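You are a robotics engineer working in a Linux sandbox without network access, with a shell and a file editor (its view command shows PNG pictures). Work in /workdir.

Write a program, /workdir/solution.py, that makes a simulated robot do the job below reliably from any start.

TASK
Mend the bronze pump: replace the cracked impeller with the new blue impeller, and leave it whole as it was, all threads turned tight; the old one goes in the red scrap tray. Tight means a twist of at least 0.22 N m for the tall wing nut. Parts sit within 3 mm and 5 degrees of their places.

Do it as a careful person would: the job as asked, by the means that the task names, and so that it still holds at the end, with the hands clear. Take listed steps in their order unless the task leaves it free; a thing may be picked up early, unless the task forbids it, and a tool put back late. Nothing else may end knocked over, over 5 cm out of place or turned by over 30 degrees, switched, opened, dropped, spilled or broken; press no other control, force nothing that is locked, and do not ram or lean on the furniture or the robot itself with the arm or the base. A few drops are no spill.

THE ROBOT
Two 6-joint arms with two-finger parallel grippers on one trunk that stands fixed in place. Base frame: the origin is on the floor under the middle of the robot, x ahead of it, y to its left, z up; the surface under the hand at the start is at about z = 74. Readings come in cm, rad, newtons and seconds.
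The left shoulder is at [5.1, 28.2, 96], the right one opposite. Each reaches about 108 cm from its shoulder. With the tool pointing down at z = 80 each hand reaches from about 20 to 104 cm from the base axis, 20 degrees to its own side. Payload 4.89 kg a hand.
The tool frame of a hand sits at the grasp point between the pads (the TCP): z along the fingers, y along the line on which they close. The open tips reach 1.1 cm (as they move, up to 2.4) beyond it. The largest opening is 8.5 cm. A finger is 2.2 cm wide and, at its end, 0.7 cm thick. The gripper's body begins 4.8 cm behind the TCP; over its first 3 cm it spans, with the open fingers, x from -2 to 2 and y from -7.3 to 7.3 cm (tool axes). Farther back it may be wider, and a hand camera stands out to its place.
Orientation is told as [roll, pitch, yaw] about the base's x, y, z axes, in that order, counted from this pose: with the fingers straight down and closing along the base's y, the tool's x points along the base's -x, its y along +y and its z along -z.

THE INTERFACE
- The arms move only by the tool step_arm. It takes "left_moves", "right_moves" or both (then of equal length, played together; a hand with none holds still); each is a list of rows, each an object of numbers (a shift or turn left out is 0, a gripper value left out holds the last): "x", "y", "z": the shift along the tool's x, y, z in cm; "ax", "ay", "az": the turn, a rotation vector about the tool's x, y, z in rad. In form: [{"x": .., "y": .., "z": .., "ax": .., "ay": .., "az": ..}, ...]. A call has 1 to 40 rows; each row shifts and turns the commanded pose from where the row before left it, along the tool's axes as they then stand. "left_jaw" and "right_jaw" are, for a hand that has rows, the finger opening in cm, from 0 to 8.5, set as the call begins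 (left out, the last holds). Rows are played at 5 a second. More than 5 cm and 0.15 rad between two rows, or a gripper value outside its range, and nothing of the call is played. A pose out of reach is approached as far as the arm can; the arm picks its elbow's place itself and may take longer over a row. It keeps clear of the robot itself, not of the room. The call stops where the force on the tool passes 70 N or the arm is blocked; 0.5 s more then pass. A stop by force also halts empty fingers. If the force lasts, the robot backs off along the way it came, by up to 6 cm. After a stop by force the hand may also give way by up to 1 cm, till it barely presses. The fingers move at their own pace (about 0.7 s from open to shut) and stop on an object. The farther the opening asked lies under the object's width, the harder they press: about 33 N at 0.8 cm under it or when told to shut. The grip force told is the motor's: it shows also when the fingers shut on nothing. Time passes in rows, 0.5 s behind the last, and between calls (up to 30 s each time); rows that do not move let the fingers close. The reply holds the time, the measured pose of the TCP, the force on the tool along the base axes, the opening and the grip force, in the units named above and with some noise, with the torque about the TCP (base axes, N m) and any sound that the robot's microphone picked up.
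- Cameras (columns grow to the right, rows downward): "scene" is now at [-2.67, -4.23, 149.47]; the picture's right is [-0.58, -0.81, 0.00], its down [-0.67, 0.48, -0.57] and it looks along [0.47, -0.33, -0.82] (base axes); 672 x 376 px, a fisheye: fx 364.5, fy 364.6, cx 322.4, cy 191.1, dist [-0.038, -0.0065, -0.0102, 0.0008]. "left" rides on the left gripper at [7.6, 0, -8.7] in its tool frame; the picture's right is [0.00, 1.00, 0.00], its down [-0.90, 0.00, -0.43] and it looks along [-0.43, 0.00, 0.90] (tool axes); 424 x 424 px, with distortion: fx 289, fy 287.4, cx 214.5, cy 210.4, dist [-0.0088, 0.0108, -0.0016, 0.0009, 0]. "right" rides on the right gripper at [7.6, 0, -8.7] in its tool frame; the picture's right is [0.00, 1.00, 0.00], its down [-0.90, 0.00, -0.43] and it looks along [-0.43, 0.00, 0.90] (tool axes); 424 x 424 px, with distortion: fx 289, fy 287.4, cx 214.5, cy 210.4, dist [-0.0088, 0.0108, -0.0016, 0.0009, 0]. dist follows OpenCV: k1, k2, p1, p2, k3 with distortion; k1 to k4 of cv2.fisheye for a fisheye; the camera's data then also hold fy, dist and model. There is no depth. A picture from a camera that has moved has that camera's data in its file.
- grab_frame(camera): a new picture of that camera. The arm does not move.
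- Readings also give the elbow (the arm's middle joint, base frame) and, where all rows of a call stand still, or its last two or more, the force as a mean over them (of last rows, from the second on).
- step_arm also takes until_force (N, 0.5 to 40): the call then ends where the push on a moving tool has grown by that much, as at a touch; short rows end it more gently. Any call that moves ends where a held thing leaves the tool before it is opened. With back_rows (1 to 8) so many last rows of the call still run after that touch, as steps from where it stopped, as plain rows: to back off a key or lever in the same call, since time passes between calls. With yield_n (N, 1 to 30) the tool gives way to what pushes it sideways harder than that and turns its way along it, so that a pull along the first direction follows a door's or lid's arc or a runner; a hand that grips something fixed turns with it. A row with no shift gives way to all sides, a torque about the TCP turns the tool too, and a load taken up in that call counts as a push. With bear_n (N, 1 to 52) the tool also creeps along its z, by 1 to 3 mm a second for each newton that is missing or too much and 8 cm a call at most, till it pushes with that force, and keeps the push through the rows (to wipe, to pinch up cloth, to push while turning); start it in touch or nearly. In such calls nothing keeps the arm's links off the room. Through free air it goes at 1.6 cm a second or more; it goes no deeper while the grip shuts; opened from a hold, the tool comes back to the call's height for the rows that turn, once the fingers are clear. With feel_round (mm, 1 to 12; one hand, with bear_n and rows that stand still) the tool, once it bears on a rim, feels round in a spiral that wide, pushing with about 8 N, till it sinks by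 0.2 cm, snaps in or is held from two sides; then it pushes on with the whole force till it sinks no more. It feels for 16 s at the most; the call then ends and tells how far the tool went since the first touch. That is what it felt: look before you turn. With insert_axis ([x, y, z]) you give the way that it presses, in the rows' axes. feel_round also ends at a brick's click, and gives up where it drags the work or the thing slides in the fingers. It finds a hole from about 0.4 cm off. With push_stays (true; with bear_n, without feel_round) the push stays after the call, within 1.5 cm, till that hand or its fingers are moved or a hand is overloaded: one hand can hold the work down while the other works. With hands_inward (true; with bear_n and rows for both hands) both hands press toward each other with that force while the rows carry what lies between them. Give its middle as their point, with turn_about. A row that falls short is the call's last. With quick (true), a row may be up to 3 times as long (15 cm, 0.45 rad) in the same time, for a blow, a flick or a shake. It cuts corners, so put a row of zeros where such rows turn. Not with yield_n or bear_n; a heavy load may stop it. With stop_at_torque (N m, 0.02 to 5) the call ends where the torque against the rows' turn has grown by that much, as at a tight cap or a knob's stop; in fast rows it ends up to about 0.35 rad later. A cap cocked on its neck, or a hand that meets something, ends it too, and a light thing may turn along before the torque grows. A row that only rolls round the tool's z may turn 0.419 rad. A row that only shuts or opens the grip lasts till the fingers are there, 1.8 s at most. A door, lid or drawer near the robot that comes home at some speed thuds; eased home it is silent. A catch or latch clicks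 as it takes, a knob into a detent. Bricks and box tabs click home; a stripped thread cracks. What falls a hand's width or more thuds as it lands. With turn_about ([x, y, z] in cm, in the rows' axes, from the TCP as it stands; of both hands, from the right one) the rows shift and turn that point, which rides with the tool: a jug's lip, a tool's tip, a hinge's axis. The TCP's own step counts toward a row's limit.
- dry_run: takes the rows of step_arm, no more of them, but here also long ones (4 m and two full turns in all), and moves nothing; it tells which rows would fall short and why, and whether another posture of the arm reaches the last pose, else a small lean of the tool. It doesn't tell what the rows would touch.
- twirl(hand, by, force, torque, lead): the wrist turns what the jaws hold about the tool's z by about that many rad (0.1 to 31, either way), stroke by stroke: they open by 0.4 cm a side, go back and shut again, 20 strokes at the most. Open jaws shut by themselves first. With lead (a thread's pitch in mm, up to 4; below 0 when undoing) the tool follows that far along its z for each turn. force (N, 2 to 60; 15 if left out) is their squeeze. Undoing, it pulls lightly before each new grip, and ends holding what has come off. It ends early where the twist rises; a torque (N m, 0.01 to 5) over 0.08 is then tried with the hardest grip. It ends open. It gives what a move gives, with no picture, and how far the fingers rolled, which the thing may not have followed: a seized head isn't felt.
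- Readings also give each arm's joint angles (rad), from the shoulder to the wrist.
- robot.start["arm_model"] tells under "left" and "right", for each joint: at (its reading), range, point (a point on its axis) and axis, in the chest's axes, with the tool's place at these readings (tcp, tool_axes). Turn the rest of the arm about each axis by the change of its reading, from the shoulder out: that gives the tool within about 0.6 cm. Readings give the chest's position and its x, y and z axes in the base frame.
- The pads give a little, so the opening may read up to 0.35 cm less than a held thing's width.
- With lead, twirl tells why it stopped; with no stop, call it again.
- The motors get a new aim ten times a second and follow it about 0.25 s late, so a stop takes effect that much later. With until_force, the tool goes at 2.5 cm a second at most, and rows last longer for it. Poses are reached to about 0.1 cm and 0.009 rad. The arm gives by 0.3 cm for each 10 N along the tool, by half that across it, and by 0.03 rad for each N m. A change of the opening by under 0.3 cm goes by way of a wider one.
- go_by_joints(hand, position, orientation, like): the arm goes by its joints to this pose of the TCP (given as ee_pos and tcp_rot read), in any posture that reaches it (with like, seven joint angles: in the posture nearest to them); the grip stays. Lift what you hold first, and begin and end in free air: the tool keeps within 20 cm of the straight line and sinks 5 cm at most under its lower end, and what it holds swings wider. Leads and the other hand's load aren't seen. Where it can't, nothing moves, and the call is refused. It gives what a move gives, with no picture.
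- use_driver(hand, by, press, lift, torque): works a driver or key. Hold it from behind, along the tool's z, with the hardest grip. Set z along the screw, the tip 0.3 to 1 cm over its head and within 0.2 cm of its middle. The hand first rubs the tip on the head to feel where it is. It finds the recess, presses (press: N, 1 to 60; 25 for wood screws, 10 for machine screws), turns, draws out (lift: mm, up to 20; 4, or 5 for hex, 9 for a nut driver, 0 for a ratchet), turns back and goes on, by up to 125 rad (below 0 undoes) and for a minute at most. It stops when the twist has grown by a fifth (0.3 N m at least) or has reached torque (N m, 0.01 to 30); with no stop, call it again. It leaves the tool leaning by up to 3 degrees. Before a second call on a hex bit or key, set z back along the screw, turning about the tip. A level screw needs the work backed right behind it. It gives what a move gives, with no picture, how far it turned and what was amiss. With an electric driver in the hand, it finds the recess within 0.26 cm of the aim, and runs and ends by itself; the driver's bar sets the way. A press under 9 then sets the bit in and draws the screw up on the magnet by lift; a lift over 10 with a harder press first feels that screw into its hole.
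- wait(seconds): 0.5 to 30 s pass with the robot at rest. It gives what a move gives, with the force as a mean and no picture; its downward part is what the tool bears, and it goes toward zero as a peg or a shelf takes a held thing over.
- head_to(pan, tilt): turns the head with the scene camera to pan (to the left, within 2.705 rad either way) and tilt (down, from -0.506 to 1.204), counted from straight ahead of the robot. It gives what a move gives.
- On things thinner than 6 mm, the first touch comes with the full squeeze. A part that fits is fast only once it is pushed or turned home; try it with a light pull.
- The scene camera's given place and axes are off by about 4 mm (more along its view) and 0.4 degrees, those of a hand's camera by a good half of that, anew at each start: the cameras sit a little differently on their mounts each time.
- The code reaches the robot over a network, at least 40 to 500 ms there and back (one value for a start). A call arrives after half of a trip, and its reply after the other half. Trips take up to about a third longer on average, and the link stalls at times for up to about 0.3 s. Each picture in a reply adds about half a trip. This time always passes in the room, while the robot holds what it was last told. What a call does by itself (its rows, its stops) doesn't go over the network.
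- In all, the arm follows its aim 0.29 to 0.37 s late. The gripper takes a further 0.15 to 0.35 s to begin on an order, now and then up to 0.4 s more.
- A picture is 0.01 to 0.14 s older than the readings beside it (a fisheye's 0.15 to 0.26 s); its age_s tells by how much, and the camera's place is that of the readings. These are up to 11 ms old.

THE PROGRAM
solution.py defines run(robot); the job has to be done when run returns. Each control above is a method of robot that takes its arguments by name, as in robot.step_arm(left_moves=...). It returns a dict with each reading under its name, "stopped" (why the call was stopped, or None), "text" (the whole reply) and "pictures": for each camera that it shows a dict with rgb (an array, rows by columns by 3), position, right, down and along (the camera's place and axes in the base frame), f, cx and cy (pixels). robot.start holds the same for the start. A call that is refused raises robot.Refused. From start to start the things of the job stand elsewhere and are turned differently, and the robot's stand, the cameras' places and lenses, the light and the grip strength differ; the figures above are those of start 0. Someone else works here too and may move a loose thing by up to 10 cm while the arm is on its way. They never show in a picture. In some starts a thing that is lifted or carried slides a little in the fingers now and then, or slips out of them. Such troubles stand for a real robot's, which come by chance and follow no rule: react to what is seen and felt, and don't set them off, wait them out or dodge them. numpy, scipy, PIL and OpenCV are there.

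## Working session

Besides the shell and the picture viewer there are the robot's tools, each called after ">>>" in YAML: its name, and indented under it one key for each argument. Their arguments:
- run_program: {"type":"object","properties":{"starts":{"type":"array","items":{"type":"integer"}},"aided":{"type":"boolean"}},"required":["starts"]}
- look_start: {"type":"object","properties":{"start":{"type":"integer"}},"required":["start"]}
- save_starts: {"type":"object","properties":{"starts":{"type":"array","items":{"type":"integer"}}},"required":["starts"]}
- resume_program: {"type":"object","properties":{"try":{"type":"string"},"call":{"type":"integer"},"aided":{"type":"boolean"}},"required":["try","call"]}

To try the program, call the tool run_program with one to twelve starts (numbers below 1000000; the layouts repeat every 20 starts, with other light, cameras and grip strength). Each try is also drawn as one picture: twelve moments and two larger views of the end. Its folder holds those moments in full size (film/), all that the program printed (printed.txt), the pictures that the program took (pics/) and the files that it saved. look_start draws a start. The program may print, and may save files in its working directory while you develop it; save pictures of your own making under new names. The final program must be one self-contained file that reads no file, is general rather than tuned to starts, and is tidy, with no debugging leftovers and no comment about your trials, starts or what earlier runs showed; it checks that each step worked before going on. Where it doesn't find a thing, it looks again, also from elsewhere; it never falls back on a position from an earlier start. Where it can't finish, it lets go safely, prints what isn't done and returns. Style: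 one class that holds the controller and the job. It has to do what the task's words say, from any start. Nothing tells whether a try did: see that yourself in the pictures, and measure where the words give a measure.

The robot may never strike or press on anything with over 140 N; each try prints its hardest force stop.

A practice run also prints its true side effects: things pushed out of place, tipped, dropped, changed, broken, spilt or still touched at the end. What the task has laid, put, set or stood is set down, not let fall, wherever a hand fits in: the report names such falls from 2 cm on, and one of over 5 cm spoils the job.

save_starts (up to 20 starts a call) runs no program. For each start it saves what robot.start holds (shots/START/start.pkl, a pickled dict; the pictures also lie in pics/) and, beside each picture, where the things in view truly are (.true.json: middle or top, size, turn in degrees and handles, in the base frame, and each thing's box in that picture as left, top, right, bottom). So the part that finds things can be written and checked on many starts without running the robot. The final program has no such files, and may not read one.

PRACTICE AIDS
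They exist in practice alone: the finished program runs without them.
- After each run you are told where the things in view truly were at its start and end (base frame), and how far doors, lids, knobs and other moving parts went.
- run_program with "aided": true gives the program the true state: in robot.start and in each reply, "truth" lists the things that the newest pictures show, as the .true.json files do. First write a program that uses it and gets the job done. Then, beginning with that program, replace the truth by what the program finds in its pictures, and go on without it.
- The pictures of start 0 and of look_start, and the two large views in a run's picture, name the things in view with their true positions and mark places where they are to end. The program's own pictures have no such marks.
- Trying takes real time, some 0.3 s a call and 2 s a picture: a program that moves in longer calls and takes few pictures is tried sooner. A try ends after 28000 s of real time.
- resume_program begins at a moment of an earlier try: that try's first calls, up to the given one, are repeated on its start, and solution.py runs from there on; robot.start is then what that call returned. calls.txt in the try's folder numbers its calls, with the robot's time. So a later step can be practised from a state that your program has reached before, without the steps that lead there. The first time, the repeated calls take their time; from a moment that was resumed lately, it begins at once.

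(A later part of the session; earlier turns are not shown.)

View /workdir/pics/scenes0.png

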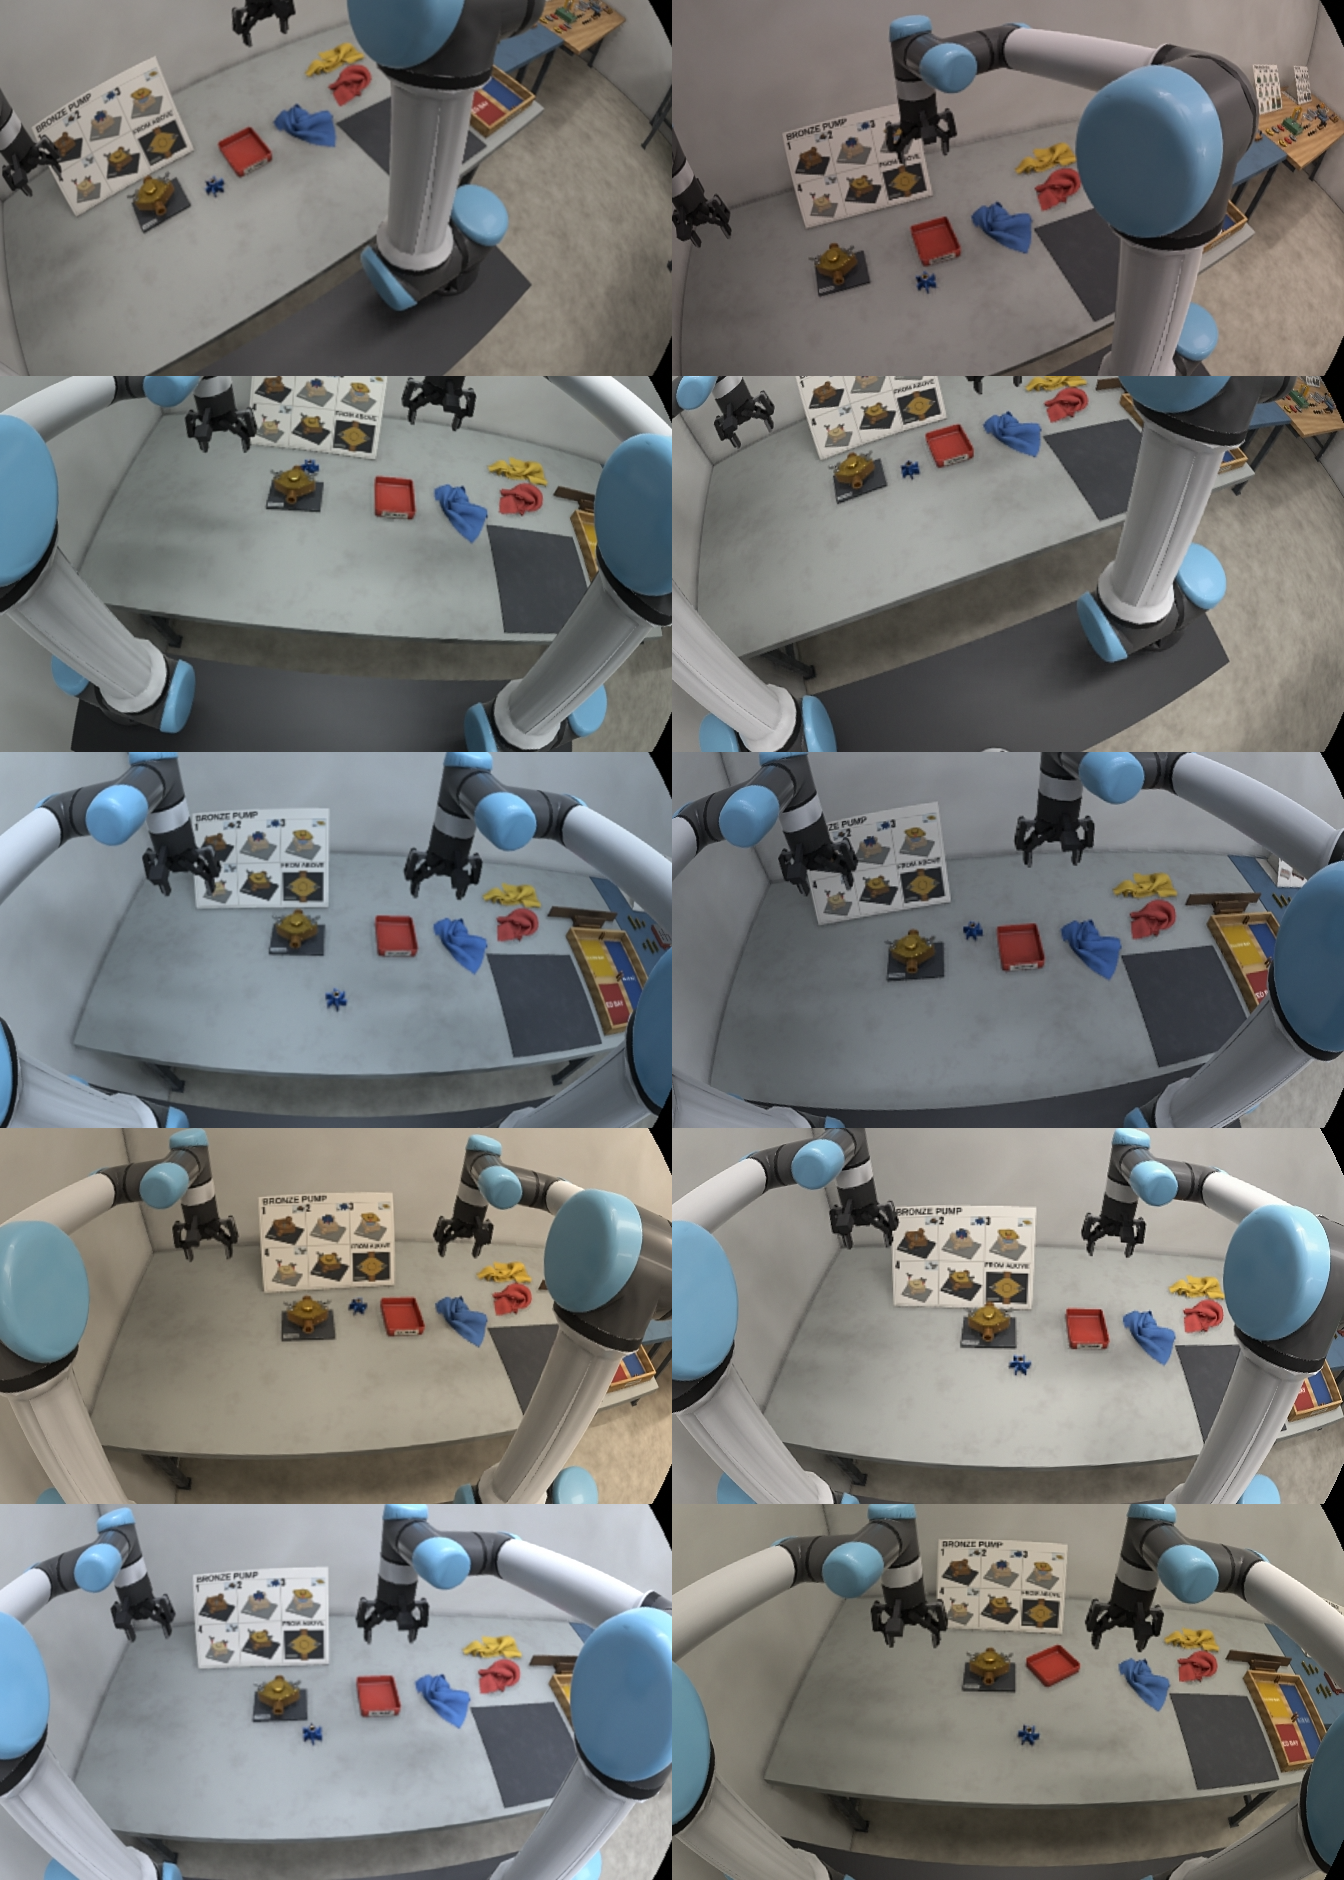

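View /workdir/pics/scenes1.png

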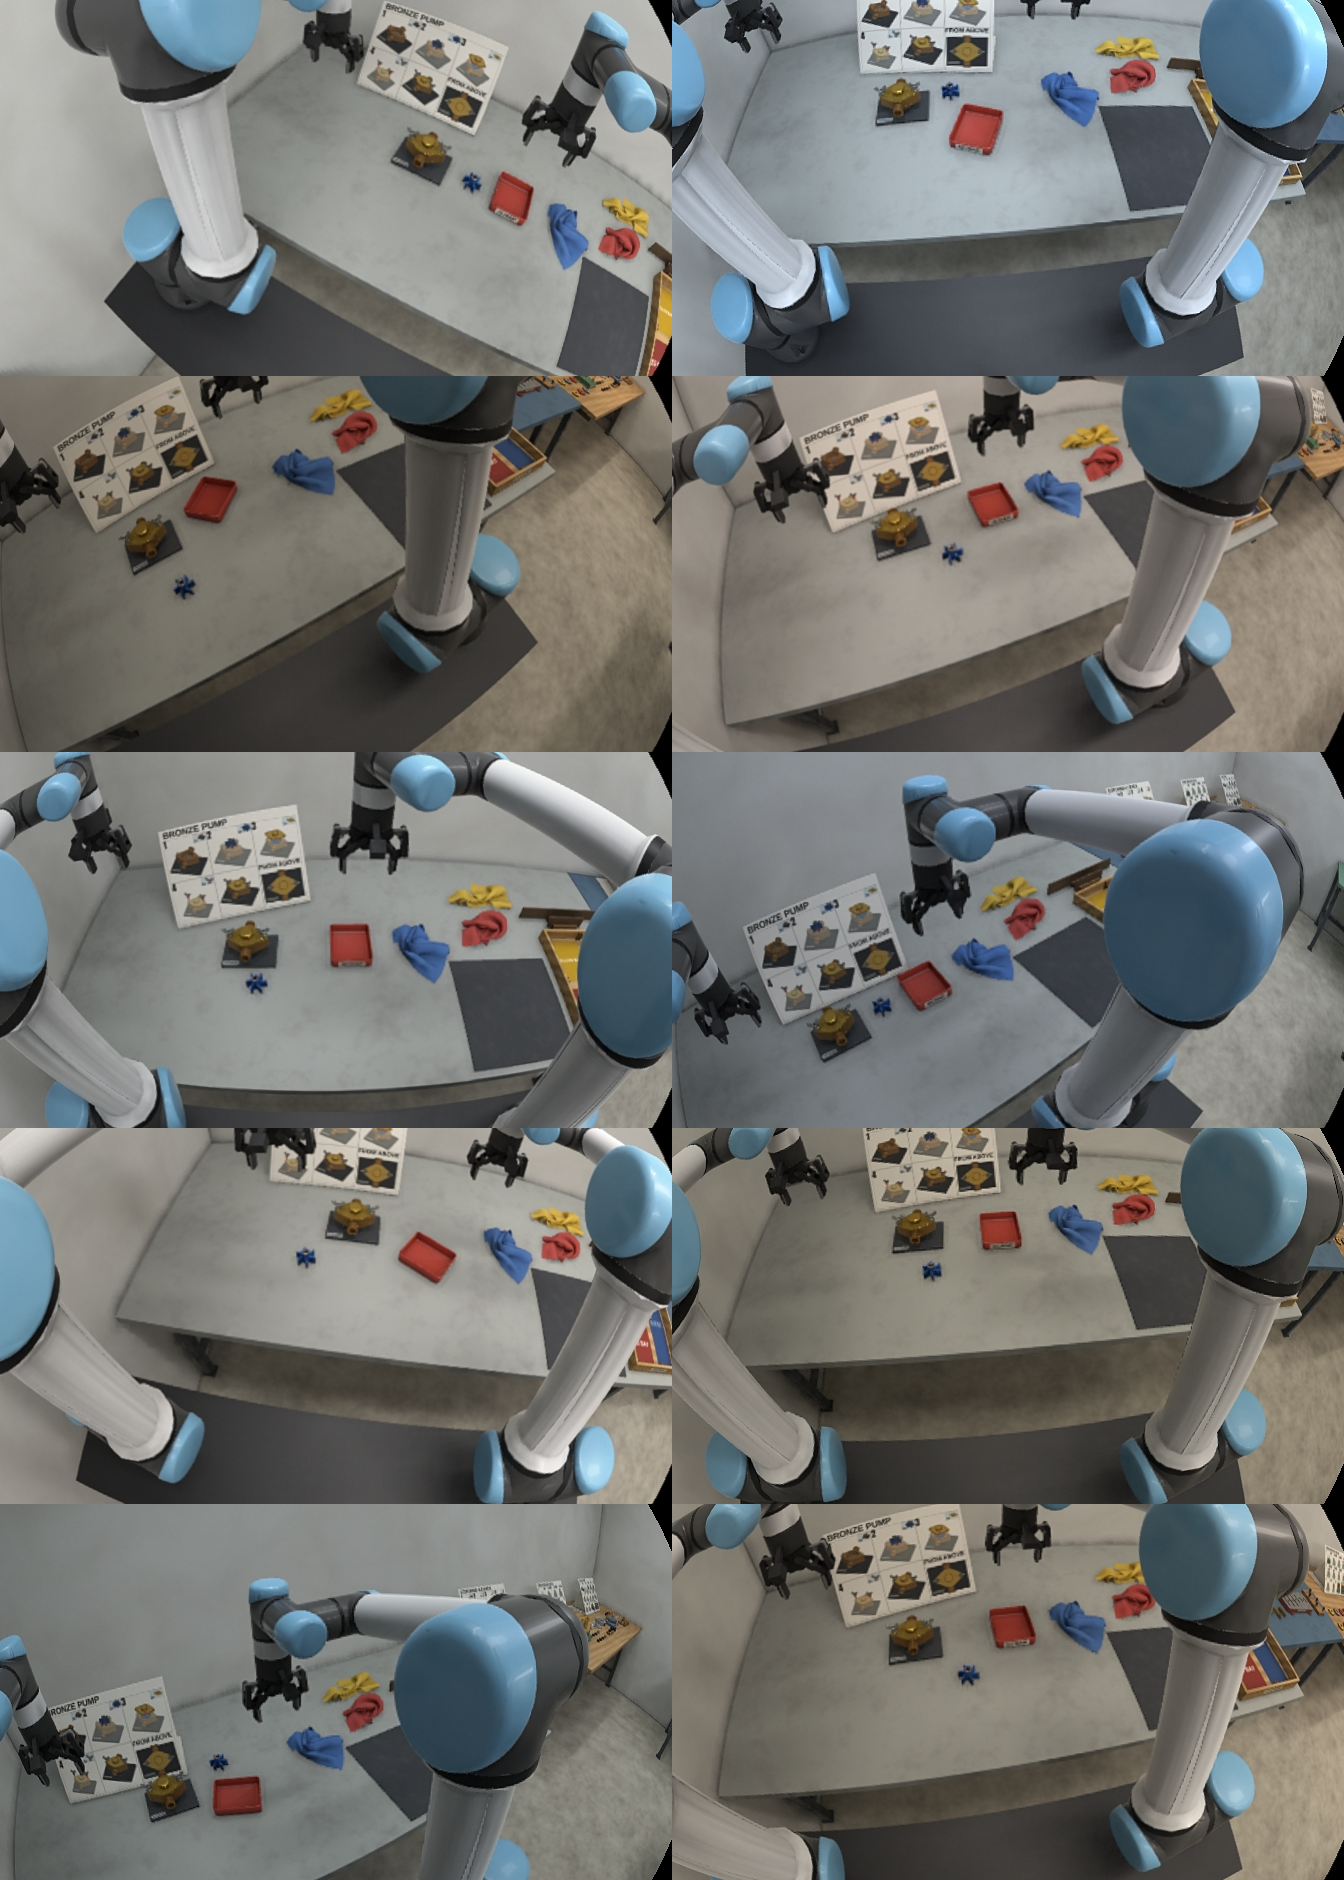

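```bash
mkdir -p /workdir/dev; cd /workdir; cat > dev/base.py <<'EOF'
import numpy as np, cv2
from scipy.spatial.transform import Rotation as Rot
R0 = np.diag([-1., 1., -1.])
def rot(rpy): return Rot.from_euler('xyz', rpy).as_matrix() @ R0
class B:
    def __init__(s, robot):
        s.r = robot; s.last = robot.start; s.h = 'left'
    def pose(s, h=None):
        h = h or s.h
        return np.array(s.last[h+'_ee_pos'], float), rot(s.last[h+'_tcp_rot'])
    def call(s, name, **k):
        rep = getattr(s.r, name)(**k)
        if s.h+'_ee_pos' in rep: s.last = rep
        return rep
    def brief(s, tag=''):
        l=s.last; h=s.h
        print(tag, 't',l['t'],'p',l[h+'_ee_pos'],'r',l[h+'_tcp_rot'],'F',l[h+'_force'],'M',l[h+'_moment'],'w',l[h+'_grip_width'],'g',l[h+'_grasp_force'],'stop',l['stopped'])
    def go(s, p, rpy=(0,0,0), jaw=None, step=3.0, turn=0.14, still=0, **k):
        p0, Ra = s.pose(); Rb = rot(rpy); p = np.array(p, float)
        rv = Rot.from_matrix(Ra.T @ Rb).as_rotvec()
        n = int(max(1, np.ceil(np.linalg.norm(p-p0)/step), np.ceil(np.linalg.norm(rv)/turn)))
        rows = []; R = Ra
        for i in range(n):
            d = R.T @ (p-p0)/n
            rows.append(dict(x=d[0], y=d[1], z=d[2], ax=rv[0]/n, ay=rv[1]/n, az=rv[2]/n))
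            R = R @ Rot.from_rotvec(rv/n).as_matrix()
        rows = [{a: float(b) for a, b in r.items()} for r in rows] + [{'x':0.0}]*still
        while rows:
            kk = dict(k); kk[s.h+'_moves'] = rows[:40]; rows = rows[40:]
            if jaw is not None: kk[s.h+'_jaw'] = jaw
            rep = s.call('step_arm', **kk)
            if rep['stopped']: break
        return rep
    def jaw(s, w, n=3):
        return s.call('step_arm', **{s.h+'_moves':[{'x':0.0}]*n, s.h+'_jaw':w})
    def look(s, cam=None):
        return s.r.grab_frame(camera=cam or s.h)
EOF
cat > dev/e1.py <<'EOF'
def run(robot):
    b = B(robot)
    rep=b.go([61.7, 9, 108], (0,-0.5,0)); print(rep['text']); print(rep.keys(), rep['pictures'].keys())
    rep=b.look(); print(rep['text']); print(rep.keys())
    for y,z in [(20,100),(9,100),(-3,100),(-3,90),(9,91),(20,90)]:
        b.go([72-(100-z)*0.45, y, z], (0,-0.45,0)); b.brief(); b.look()
    b.go([61.7, 4, 98]); b.brief(); b.look()
    b.go([61.7, 4, 88]); b.brief(); b.look()
    b.go([65, 4, 88],(0,0.43,0)); b.brief(); b.look()
    b.go([61.7, 8.6, 87]); b.brief(); b.look()
    b.go([61.7, 8.6, 87],(0,-0.6,0)); b.brief(); b.look()
    b.go([57.2, -11.4, 90]); b.brief(); b.look()
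    b.go([57.2, -11.4, 81]); b.brief(); b.look()
    b.go([60, -11.4, 81],(0,0.43,0)); b.brief(); b.look()
    b.go([57.2, -11.4, 81],(0,-0.6,0)); b.brief(); b.look()
    b.go([57.2, -11.4, 95]); b.brief()
EOF
cat dev/base.py dev/e1.py > solution.py
```

```text
(no output)
```

>>> run_program:
  starts: [0]
  aided: true

```text
start 0: the program ran to its end; ended at 48 s after 33 calls; force stops 0; side effects: none; picture: runs/002_start0/film.png
truly, at the start (base frame, cm): blue impeller middle [57.2, -11.4, 75.8], turned 144.0 degrees; brass cover middle [61.7, 4.0, 81.5], turned -90.0 degrees; tall wing nut middle [61.7, 8.6, 82.5], turned -90.0 degrees; tall wing nut middle [61.7, -0.6, 82.5], turned -90.0 degrees; red scrap tray top [62.7, -23.5, 74.4], turned -90.0 degrees; blue towel middle [62.7, -42.8, 75.5], its own corners [[64.5, -36.0, 74.2], [67.7, -43.8, 74.1], [61.1, -51.6, 74.1], [50.4, -45.2, 74.1]], 27% lying open; leaflet middle [83.6, 9.0, 87.3], turned -92.0 degrees; bronze pump body middle [61.7, 4.0, 78.0], turned -90.0 degrees; red scrap tray middle [62.7, -23.5, 75.6], turned -90.0 degrees; red wiper middle [69.0, -65.8, 75.5], its own corners [[63.2, -56.5, 74.1], [63.8, -65.7, 74.1], [75.8, -70.0, 74.1], [70.8, -59.1, 74.3]], 27% lying open
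truly, at the end (base frame, cm): blue impeller middle [57.2, -11.4, 75.8], turned 144.0 degrees; brass cover middle [61.7, 4.0, 81.5], turned -90.0 degrees; tall wing nut middle [61.7, 8.6, 82.5], turned -90.0 degrees; tall wing nut middle [61.7, -0.6, 82.5], turned -90.0 degrees; red scrap tray top [62.7, -23.5, 74.4], turned -90.0 degrees; red scrap tray middle [62.7, -23.5, 75.6], turned -90.0 degrees; bronze pump body middle [61.7, 4.0, 78.0], turned -90.0 degrees; blue towel middle [62.7, -42.8, 75.5], its own corners [[64.5, -36.0, 74.2], [67.7, -43.8, 74.1], [61.1, -51.6, 74.1], [50.4, -45.2, 74.1]], 27% lying open; leaflet middle [83.6, 9.0, 87.3], turned -92.0 degrees; red wiper middle [69.0, -65.8, 75.5], its own corners [[63.2, -56.5, 74.1], [63.8, -65.7, 74.1], [75.8, -70.0, 74.1], [70.8, -59.1, 74.3]], 27% lying open
0, 0.0], [0.0, 0.0, 1.0]]
head pan, tilt: [-0.62, 0.96]
dict_keys(['stopped', 'text', 't', 'left_ee_pos', 'left_tcp_rot', 'left_force', 'left_moment', 'left_grip_width', 'left_grasp_force', 'left_joint angles', 'left_elbow', 'right_ee_pos', 'right_tcp_rot', 'right_force', 'right_moment', 'right_grip_width', 'right_grasp_force', 'right_joint angles', 'right_elbow', "left joints allow a turn about the tool's z of", 'chest position', 'chest axes', 'head pan, tilt', 'truth', 'pictures']) dict_keys([])
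taken
dict_keys(['stopped', 'text', 'taken', 'truth', 'pictures'])
 t 5.2 p [71.92, 20.08, 99.93] r [-0.002, -0.45, -0.002] F [0.9, 0.1, -0.6] M [0.01, 0.03, 0.05] w 8.51 g 0.1 stop None
 t 7.8 p [72.02, 9.01, 99.9] r [0.003, -0.449, -0.002] F [-1.4, -0.3, 0.3] M [-0.01, 0.04, 0.01] w 8.51 g 0.0 stop None
 t 10.6 p [71.98, -3.03, 100.04] r [0.003, -0.449, -0.002] F [0.6, 0.2, -0.4] M [-0.02, -0.02, 0.0] w 8.51 g 0.0 stop None
 t 13.2 p [67.61, -3.0, 90.03] r [0.002, -0.45, -0.002] F [-0.3, 0.5, 0.0] M [0.01, 0.04, -0.03] w 8.51 g 0.0 stop None
 t 16.0 p [67.85, 8.97, 90.89] r [0.0, -0.45, -0.002] F [-0.1, 0.1, -0.2] M [-0.01, -0.01, -0.02] w 8.51 g 0.0 stop None
 t 18.7 p [67.45, 20.05, 89.98] r [0.0, -0.448, 0.004] F [-0.5, 0.5, 0.0] M [0.0, 0.0, 0.02] w 8.51 g 0.0 stop None
 t 22.0 p [61.71, 4.04, 98.07] r [0.0, -0.003, 0.002] F [-0.5, -0.2, -0.5] M [0.02, -0.01, 0.02] w 8.51 g 0.1 stop None
 t 24.7 p [61.57, 3.94, 87.99] r [0.0, 0.002, -0.007] F [0.8, -0.2, -0.9] M [0.01, -0.02, -0.01] w 8.51 g 0.1 stop None
 t 27.4 p [65.14, 4.03, 87.96] r [-0.004, 0.428, -0.002] F [-0.7, 0.3, -0.3] M [-0.01, 0.0, 0.0] w 8.51 g 0.0 stop None
 t 30.0 p [61.7, 8.52, 87.09] r [0.002, 0.002, 0.005] F [-0.3, 0.2, 0.6] M [-0.01, -0.03, 0.0] w 8.51 g 0.2 stop None
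 t 32.9 p [61.71, 8.66, 86.91] r [-0.005, -0.6, 0.005] F [-0.5, -1.2, 0.0] M [0.04, 0.02, -0.01] w 8.51 g 0.0 stop None
 t 36.1 p [57.09, -11.44, 89.94] r [0.005, 0.0, -0.002] F [0.4, -0.4, -0.2] M [0.0, -0.02, 0.04] w 8.51 g 0.1 stop None
 t 38.5 p [57.25, -11.39, 81.0] r [0.001, -0.002, -0.002] F [0.4, -0.3, 0.8] M [-0.04, 0.02, -0.02] w 8.51 g 0.0 stop None
 t 41.1 p [60.01, -11.43, 80.96] r [-0.004, 0.428, -0.003] F [-0.4, 0.3, 1.0] M [0.01, 0.04, 0.03] w 8.51 g 0.1 stop None
 t 44.5 p [57.19, -11.41, 81.06] r [-0.005, -0.593, 0.009] F [0.0, -1.0, -1.2] M [-0.03, 0.0, 0.02] w 8.51 g 0.1 stop None
 t 47.4 p [57.1, -11.36, 95.05] r [0.003, -0.005, -0.002] F [-0.5, 0.2, 0.0] M [-0.01, -0.05, -0.02] w 8.51 g 0.0 stop None
```

```bash
cd /workdir; ls runs/002_start0 runs/002_start0/pics; head -30 runs/002_start0/printed.txt; head runs/002_start0/calls.txt | cut -c1-300
cat > dev/mont.py <<'EOF'
import sys,cv2,numpy as np
def mont(files,out,cols=3,scale=1.0,flip=False,crop=None):
    ims=[]
    for f in files:
        im=cv2.imread(f) if isinstance(f,str) else f
        if crop: im=im[crop[1]:crop[3],crop[0]:crop[2]]
        if flip: im=im[::-1,::-1]
        im=cv2.resize(im,None,fx=scale,fy=scale,interpolation=cv2.INTER_CUBIC)
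        if isinstance(f,str): cv2.putText(im,f.split('/')[-1],(3,14),0,0.45,(0,255,0),1)
        ims.append(im)
    h=max(i.shape[0] for i in ims); w=max(i.shape[1] for i in ims)
    ims=[cv2.copyMakeBorder(i,0,h-i.shape[0],0,w-i.shape[1],0) for i in ims]
    while len(ims)%cols: ims.append(np.zeros_like(ims[0]))
    cv2.imwrite(out,np.vstack([np.hstack(ims[i:i+cols]) for i in range(0,len(ims),cols)]))
if __name__=='__main__':
    mont(sys.argv[5:],sys.argv[1],int(sys.argv[2]),float(sys.argv[3]),sys.argv[4]=='f')
EOF
F=($(ls runs/002_start0/pics/*left.png)); python3 dev/mont.py pics/m1.png 3 1.3 f ${F[@]:2:6}; python3 dev/mont.py pics/m2.png 3 1.3 n ${F[@]:8:9}
```

```text
runs/002_start0:
calls.txt
film
film.png
pics
printed.txt
solution.py

runs/002_start0/pics:
000_left.json
000_left.png
000_right.json
000_right.png
000_scene.json
000_scene.png
002_left.json
002_left.png
005_left.json
005_left.png
007_left.json
007_left.png
010_left.json
010_left.png
012_left.json
012_left.png
015_left.json
015_left.png
017_left.json
017_left.png
020_left.json
020_left.png
022_left.json
022_left.png
025_left.json
025_left.png
027_left.json
027_left.png
030_left.json
030_left.png
032_left.json
032_left.png
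035_left.json
035_left.png
037_left.json
037_left.png
040_left.json
040_left.png
t: 2.1
left_ee_pos: [61.75, 8.89, 108.09]
left_tcp_rot: [-0.003, -0.501, 0.007]
left_force: [-0.1, 0.5, 0.3]
left_moment: [0.03, 0.04, 0.0]
left_grip_width: 8.51
left_grasp_force: 0.0
left_joint angles: [0.398, 0.18, 0.0, 1.73, 2.375, 1.758, 0.36]
left_elbow: [13.03, 38.5, 138.02]
right_ee_pos: [64.24, -35.26, 107.33]
right_tcp_rot: [0.0, 0.0, 0.0]
right_force: [-0.8, 0.3, -0.3]
right_moment: [0.02, -0.01, -0.02]
right_grip_width: 8.53
right_grasp_force: 0.0
right_joint angles: [-0.115, 0.199, 0.0, 1.529, 1.728, 1.571, -0.115]
right_elbow: [14.29, -42.13, 137.77]
left joints allow a turn about the tool's z of: [3.316, -2.618]
chest position: [0.02, -0.01, 96.0]
chest axes: [[1.0, 0.0, 0.0], [0.0, 1.0, 0.0], [0.0, 0.0, 1.0]]
head pan, tilt: [-0.62, 0.96]
dict_keys(['stopped', 'text', 't', 'left_ee_pos', 'left_tcp_rot', 'left_force', 'left_moment', 'left_grip_width', 'left_grasp_force', 'left_joint angles', 'left_elbow', 'right_ee_pos', 'right_tcp_rot', 'right_force', 'right_moment', 'right_grip_width', 'right_grasp_force', 'right_joint angles', 'right_elbow', "left joints allow a turn about the tool's z of", 'chest position', 'chest axes', 'head pan, tilt', 'truth', 'pictures']) dict_keys([])
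taken
dict_keys(['stopped', 'text', 'taken', 'truth', 'pictures'])
 t 5.2 p [71.92, 20.08, 99.93] r [-0.002, -0.45, -0.002] F [0.9, 0.1, -0.6] M [0.01, 0.03, 0.05] w 8.51 g 0.1 stop None
 t 7.8 p [72.02, 9.01, 99.9] r [0.003, -0.449, -0.002] F [-1.4, -0.3, 0.3] M [-0.01, 0.04, 0.01] w 8.51 g 0.0 stop None
 t 10.6 p [71.98, -3.03, 100.04] r [0.003, -0.449, -0.002] F [0.6, 0.2, -0.4] M [-0.02, -0.02, 0.0] w 8.51 g 0.0 stop None
 t 13.2 p [67.61, -3.0, 90.03] r [0.002, -0.45, -0.002] F [-0.3, 0.5, 0.0] M [0.01, 0.04, -0.03] w 8.51 g 0.0 stop None
 t 16.0 p [67.85, 8.97, 90.89] r [0.0, -0.45, -0.002] F [-0.1, 0.1, -0.2] M [-0.01, -0.01, -0.02] w 8.51 g 0.0 stop None
 t 18.7 p [67.45, 20.05, 89.98] r [0.0, -0.448, 0.004] F [-0.5, 0.5, 0.0] M [0.0, 0.0, 0.02] w 8.51 g 0.0 stop None
1 2.1 s step_arm
2 2.6 s grab_frame
3 5.2 s step_arm
4 5.7 s grab_frame
5 7.8 s step_arm
6 8.2 s grab_frame
7 10.6 s step_arm
8 11.0 s grab_frame
9 13.2 s step_arm
10 13.7 s grab_frame
```

View /workdir/pics/m1.png

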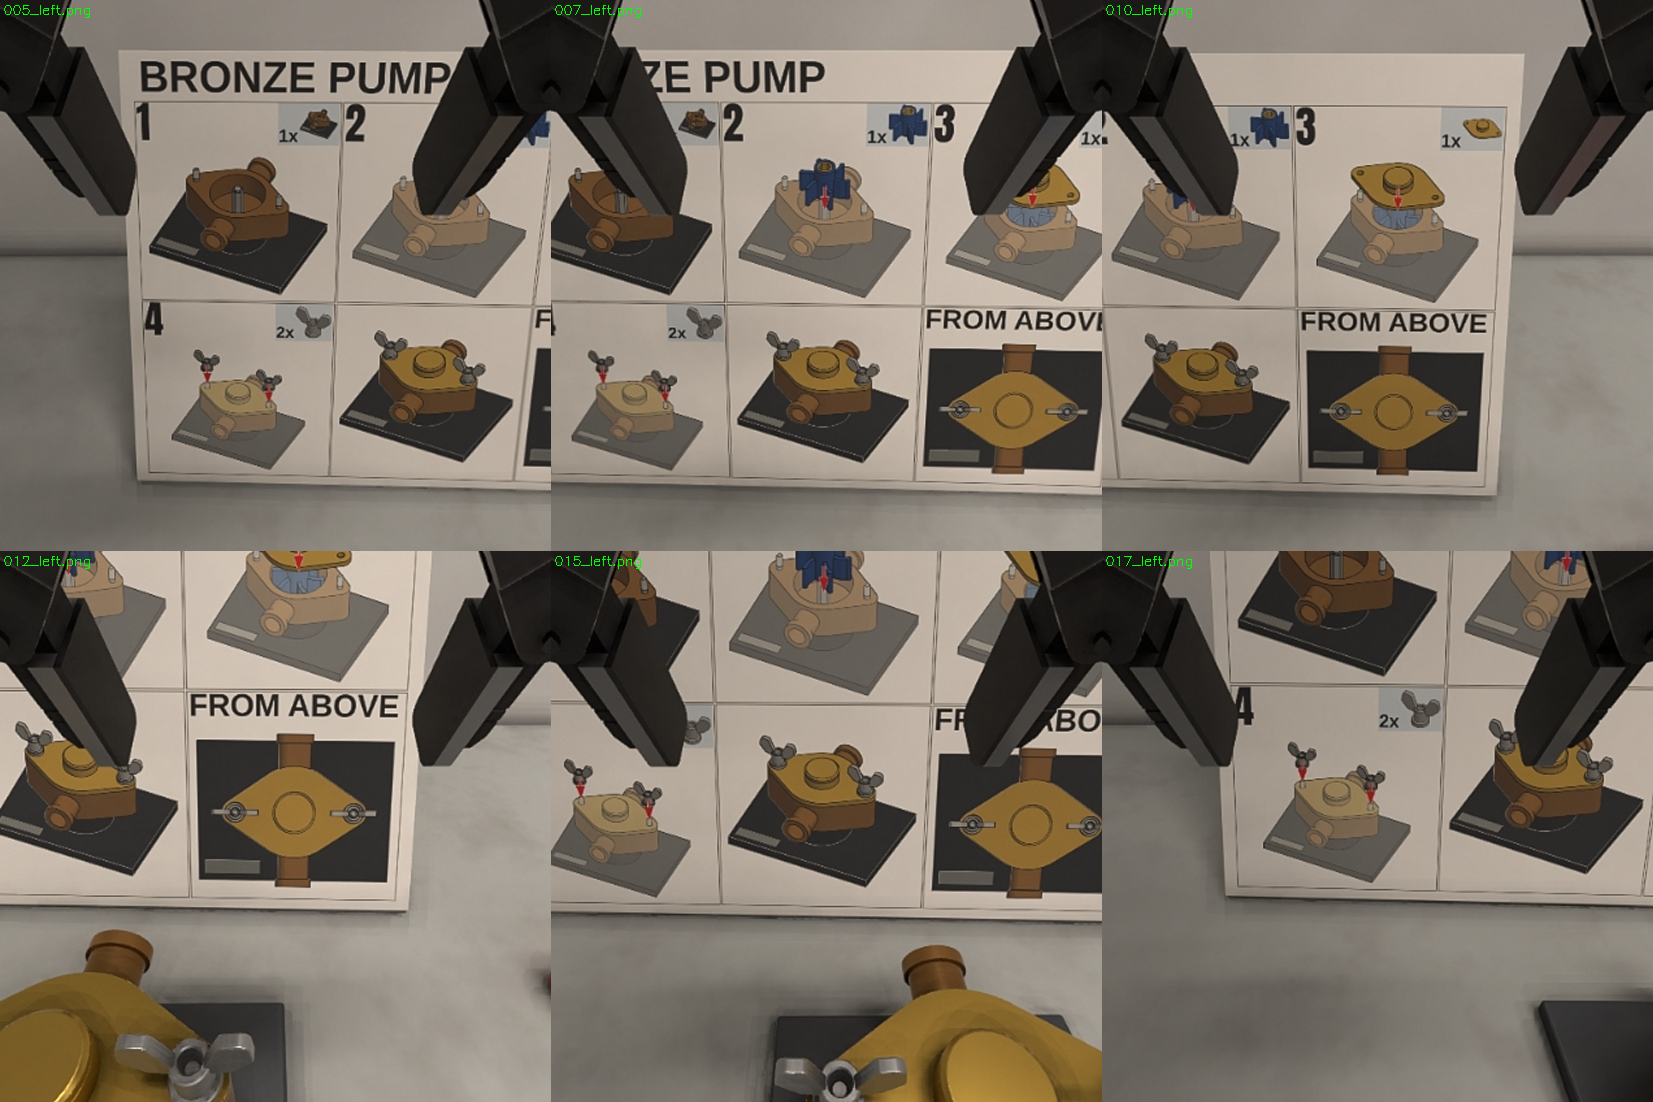

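View /workdir/pics/m2.png

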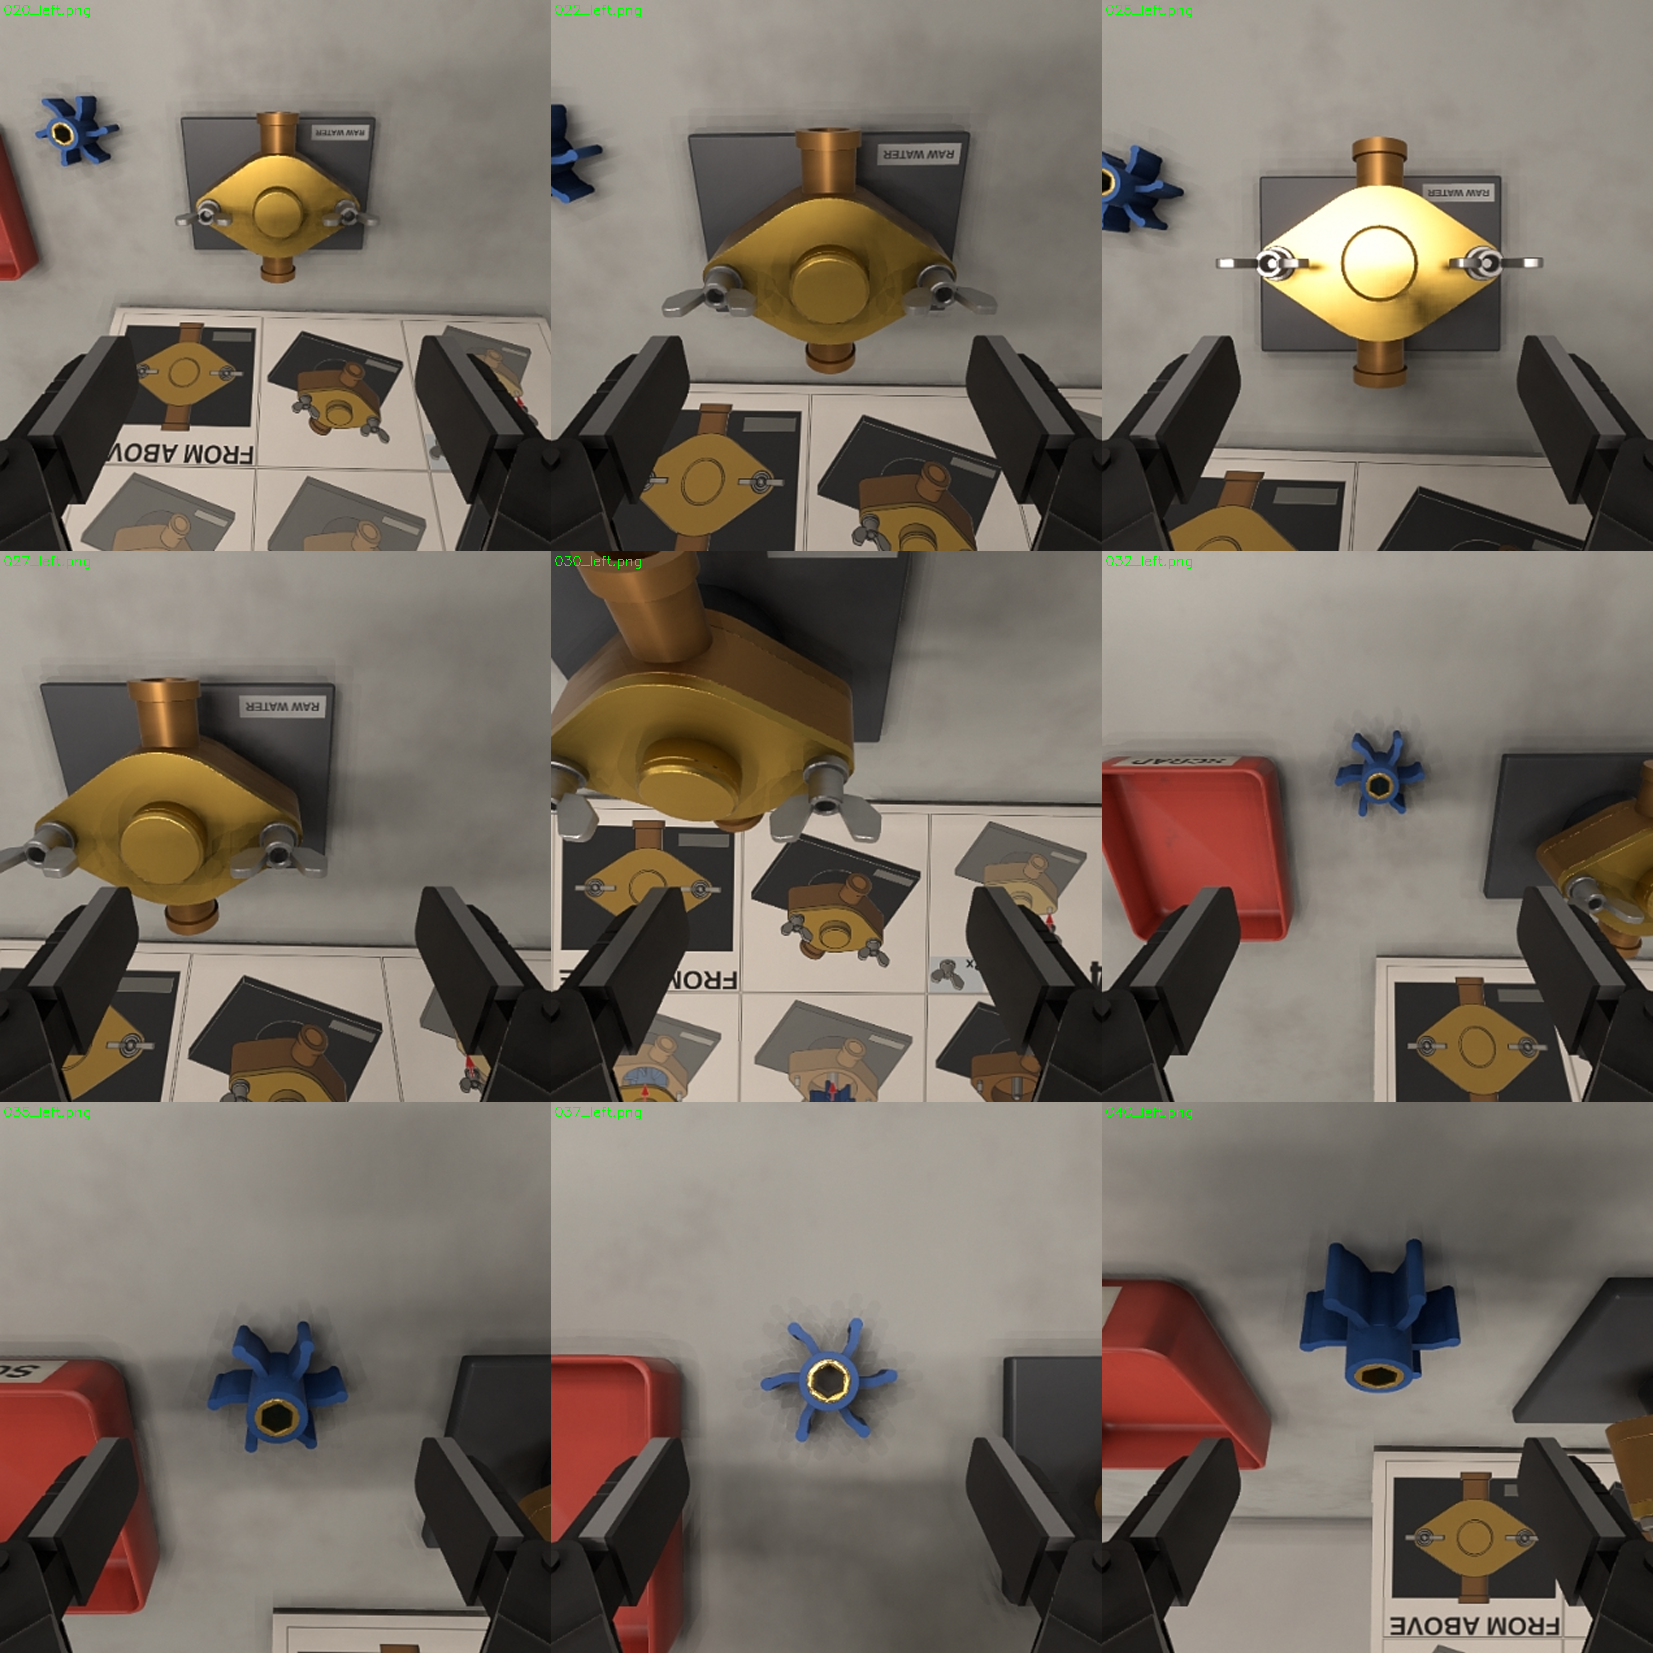

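```bash
cd /workdir; cat > dev/e2.py <<'EOF'
def run(robot):
    b = B(robot)
    b.go([50, 20, 85]); b.brief()
    for i in range(4):
        b.go([50, 20, 85]); b.brief('conv')
    b.jaw(8.5); b.brief('still')
    b.jaw(8.5); b.brief('still')
    for w in (8.5, 5, 3.6, 2.8, 2, 1.2, 0):
        b.go([50, 20, 77.5], jaw=w, still=3); b.brief('above')
        b.look()
        b.go([50, 20, 74.5], step=0.1, until_force=4); b.brief('touch %s'%w)
        b.call('wait',seconds=1); b.brief('wait')
    b.go([50, 20, 90], jaw=5)
    b.go([61.7, 8.6, 90])
    for i in range(2): b.go([61.7, 8.6, 85.0]); b.brief()
    b.look()
    b.jaw(3.0,5); b.brief('grip'); b.look()
    rep=b.call('twirl',hand='left',by=-6.0,lead=-1.0,force=30); print(rep['text']); print(rep.get('truth'))
    rep=b.look(); print(rep['truth'])
EOF
cat dev/base.py dev/e2.py > solution.py
```

```text
(no output)
```

>>> run_program:
  starts: [0]
  aided: true

```text
start 0: the program ran to its end; ended at 127 s after 44 calls; force stops 0; side effects: none; picture: runs/003_start0/film.png
truly, at the start (base frame, cm): blue impeller middle [57.2, -11.4, 75.8], turned 144.0 degrees; brass cover middle [61.7, 4.0, 81.5], turned -90.0 degrees; tall wing nut middle [61.7, 8.6, 82.5], turned -90.0 degrees; tall wing nut middle [61.7, -0.6, 82.5], turned -90.0 degrees; red scrap tray top [62.7, -23.5, 74.4], turned -90.0 degrees; blue towel middle [62.7, -42.8, 75.5], its own corners [[64.5, -36.0, 74.2], [67.7, -43.8, 74.1], [61.1, -51.6, 74.1], [50.4, -45.2, 74.1]], 27% lying open; leaflet middle [83.6, 9.0, 87.3], turned -92.0 degrees; bronze pump body middle [61.7, 4.0, 78.0], turned -90.0 degrees; red scrap tray middle [62.7, -23.5, 75.6], turned -90.0 degrees; red wiper middle [69.0, -65.8,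 75.5], its own corners [[63.2, -56.5, 74.1], [63.8, -65.7, 74.1], [75.8, -70.0, 74.1], [70.8, -59.1, 74.3]], 27% lying open
truly, at the end (base frame, cm): blue impeller middle [57.2, -11.4, 75.8], turned 144.0 degrees; brass cover middle [61.7, 4.0, 81.5], turned -90.0 degrees; tall wing nut middle [61.7, 8.6, 82.6], turned -106.0 degrees; tall wing nut middle [61.7, -0.6, 82.5], turned -90.0 degrees; red scrap tray top [62.7, -23.5, 74.4], turned -90.0 degrees; bronze pump body middle [61.7, 4.0, 78.0], turned -90.0 degrees; leaflet middle [83.6, 9.0, 87.3], turned -92.0 degrees; blue towel middle [62.7, -42.8, 75.5], its own corners [[64.5, -36.0, 74.2], [67.7, -43.8, 74.1], [61.1, -51.6, 74.1], [50.4, -45.2, 74.1]], 27% lying open; red scrap tray middle [62.7, -23.5, 75.6], turned -90.0 degrees; red wiper middle [69.0, -65.8, 75.5], its own corners [[63.2, -56.5, 74.1], [63.8, -65.7, 74.1], [75.8, -70.0, 74.1], [70.8, -59.1, 74.3]], 27% lying open
 'tilt': 0, 'foot_top_z': [74.0, 82.1]}, {'name': 'leaflet', 'centre': [83.6, 9.0, 87.3], 'size': [42.0, 19.3, 26.5], 'yaw': -92.0, 'tilt': 0, 'foot_top_z': [74.0, 100.5]}, {'name': 'blue towel', 'centre': [62.7, -42.8, 75.5], 'corners': [[50.4, -45.2, 74.1], [63.6, -52.2, 74.3], [68.9, -36.3, 74.1], [64.5, -36.0, 74.2]], 'top_z': 79.1, 'own_corners': [[64.5, -36.0, 74.2], [67.7, -43.8, 74.1], [61.1, -51.6, 74.1], [50.4, -45.2, 74.1]], 'lies_open': 0.27}, {'name': 'red scrap tray', 'centre': [62.7, -23.5, 75.6], 'size': [11.0, 13.0, 3.2], 'yaw': -90.0, 'tilt': 0, 'foot_top_z': [74.0, 77.2]}, {'name': 'red wiper', 'centre': [69.0, -65.8, 75.5], 'corners': [[63.2, -56.5, 74.1], [68.3, -73.5, 76.3], [77.3, -73.4, 74.1], [73.2, -59.4, 74.1]], 'top_z': 78.6, 'own_corners': [[63.2, -56.5, 74.1], [63.8, -65.7, 74.1], [75.8, -70.0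, 74.1], [70.8, -59.1, 74.3]], 'lies_open': 0.27}]
[{'name': 'blue impeller', 'centre': [57.2, -11.4, 75.8], 'size': [5.4, 4.9, 3.6], 'yaw': 144.0, 'tilt': 0, 'foot_top_z': [74.0, 77.6]}, {'name': 'brass cover', 'centre': [61.7, 4.0, 81.5], 'size': [11.2, 7.2, 1.8], 'yaw': -90.0, 'tilt': 0, 'foot_top_z': [80.6, 82.4]}, {'name': 'tall wing nut', 'centre': [61.7, 8.6, 82.6], 'size': [3.6, 1.6, 2.9], 'yaw': -106.0, 'tilt': 0, 'foot_top_z': [81.2, 84.1]}, {'name': 'tall wing nut', 'centre': [61.7, -0.6, 82.5], 'size': [3.6, 1.6, 2.9], 'yaw': -90.0, 'tilt': 0, 'foot_top_z': [81.1, 84.0]}, {'name': 'red scrap tray', 'top': [62.7, -23.5, 74.4], 'size': [10.4, 12.4], 'yaw': -90.0}, {'name': 'bronze pump body', 'centre': [61.7, 4.0, 78.0], 'size': [15.0, 12.0, 8.1], 'yaw': -90.0, 'tilt': 0, 'foot_top_z': [74.0, 82.1]}, {'name': 'leaflet', 'centre': [83.6, 9.0, 87.3], 'size': [42.0, 19.3, 26.5], 'yaw': -92.0, 'tilt': 0, 'foot_top_z': [74.0, 100.5]}, {'name': 'blue towel', 'centre': [62.7, -42.8, 75.5], 'corners': [[50.4, -45.2, 74.1], [63.6, -52.2, 74.3], [68.9, -36.3, 74.1], [64.5, -36.0, 74.2]], 'top_z': 79.1, 'own_corners': [[64.5, -36.0, 74.2], [67.7, -43.8, 74.1], [61.1, -51.6, 74.1], [50.4, -45.2, 74.1]], 'lies_open': 0.27}, {'name': 'red scrap tray', 'centre': [62.7, -23.5, 75.6], 'size': [11.0, 13.0, 3.2], 'yaw': -90.0, 'tilt': 0, 'foot_top_z': [74.0, 77.2]}, {'name': 'red wiper', 'centre': [69.0, -65.8, 75.5], 'corners': [[63.2, -56.5, 74.1], [68.3, -73.5, 76.3], [77.3, -73.4, 74.1], [73.2, -59.4, 74.1]], 'top_z': 78.6, 'own_corners': [[63.2, -56.5, 74.1], [63.8, -65.7, 74.1], [75.8, -70.0, 74.1], [70.8, -59.1, 74.3]], 'lies_open': 0.27}]
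```

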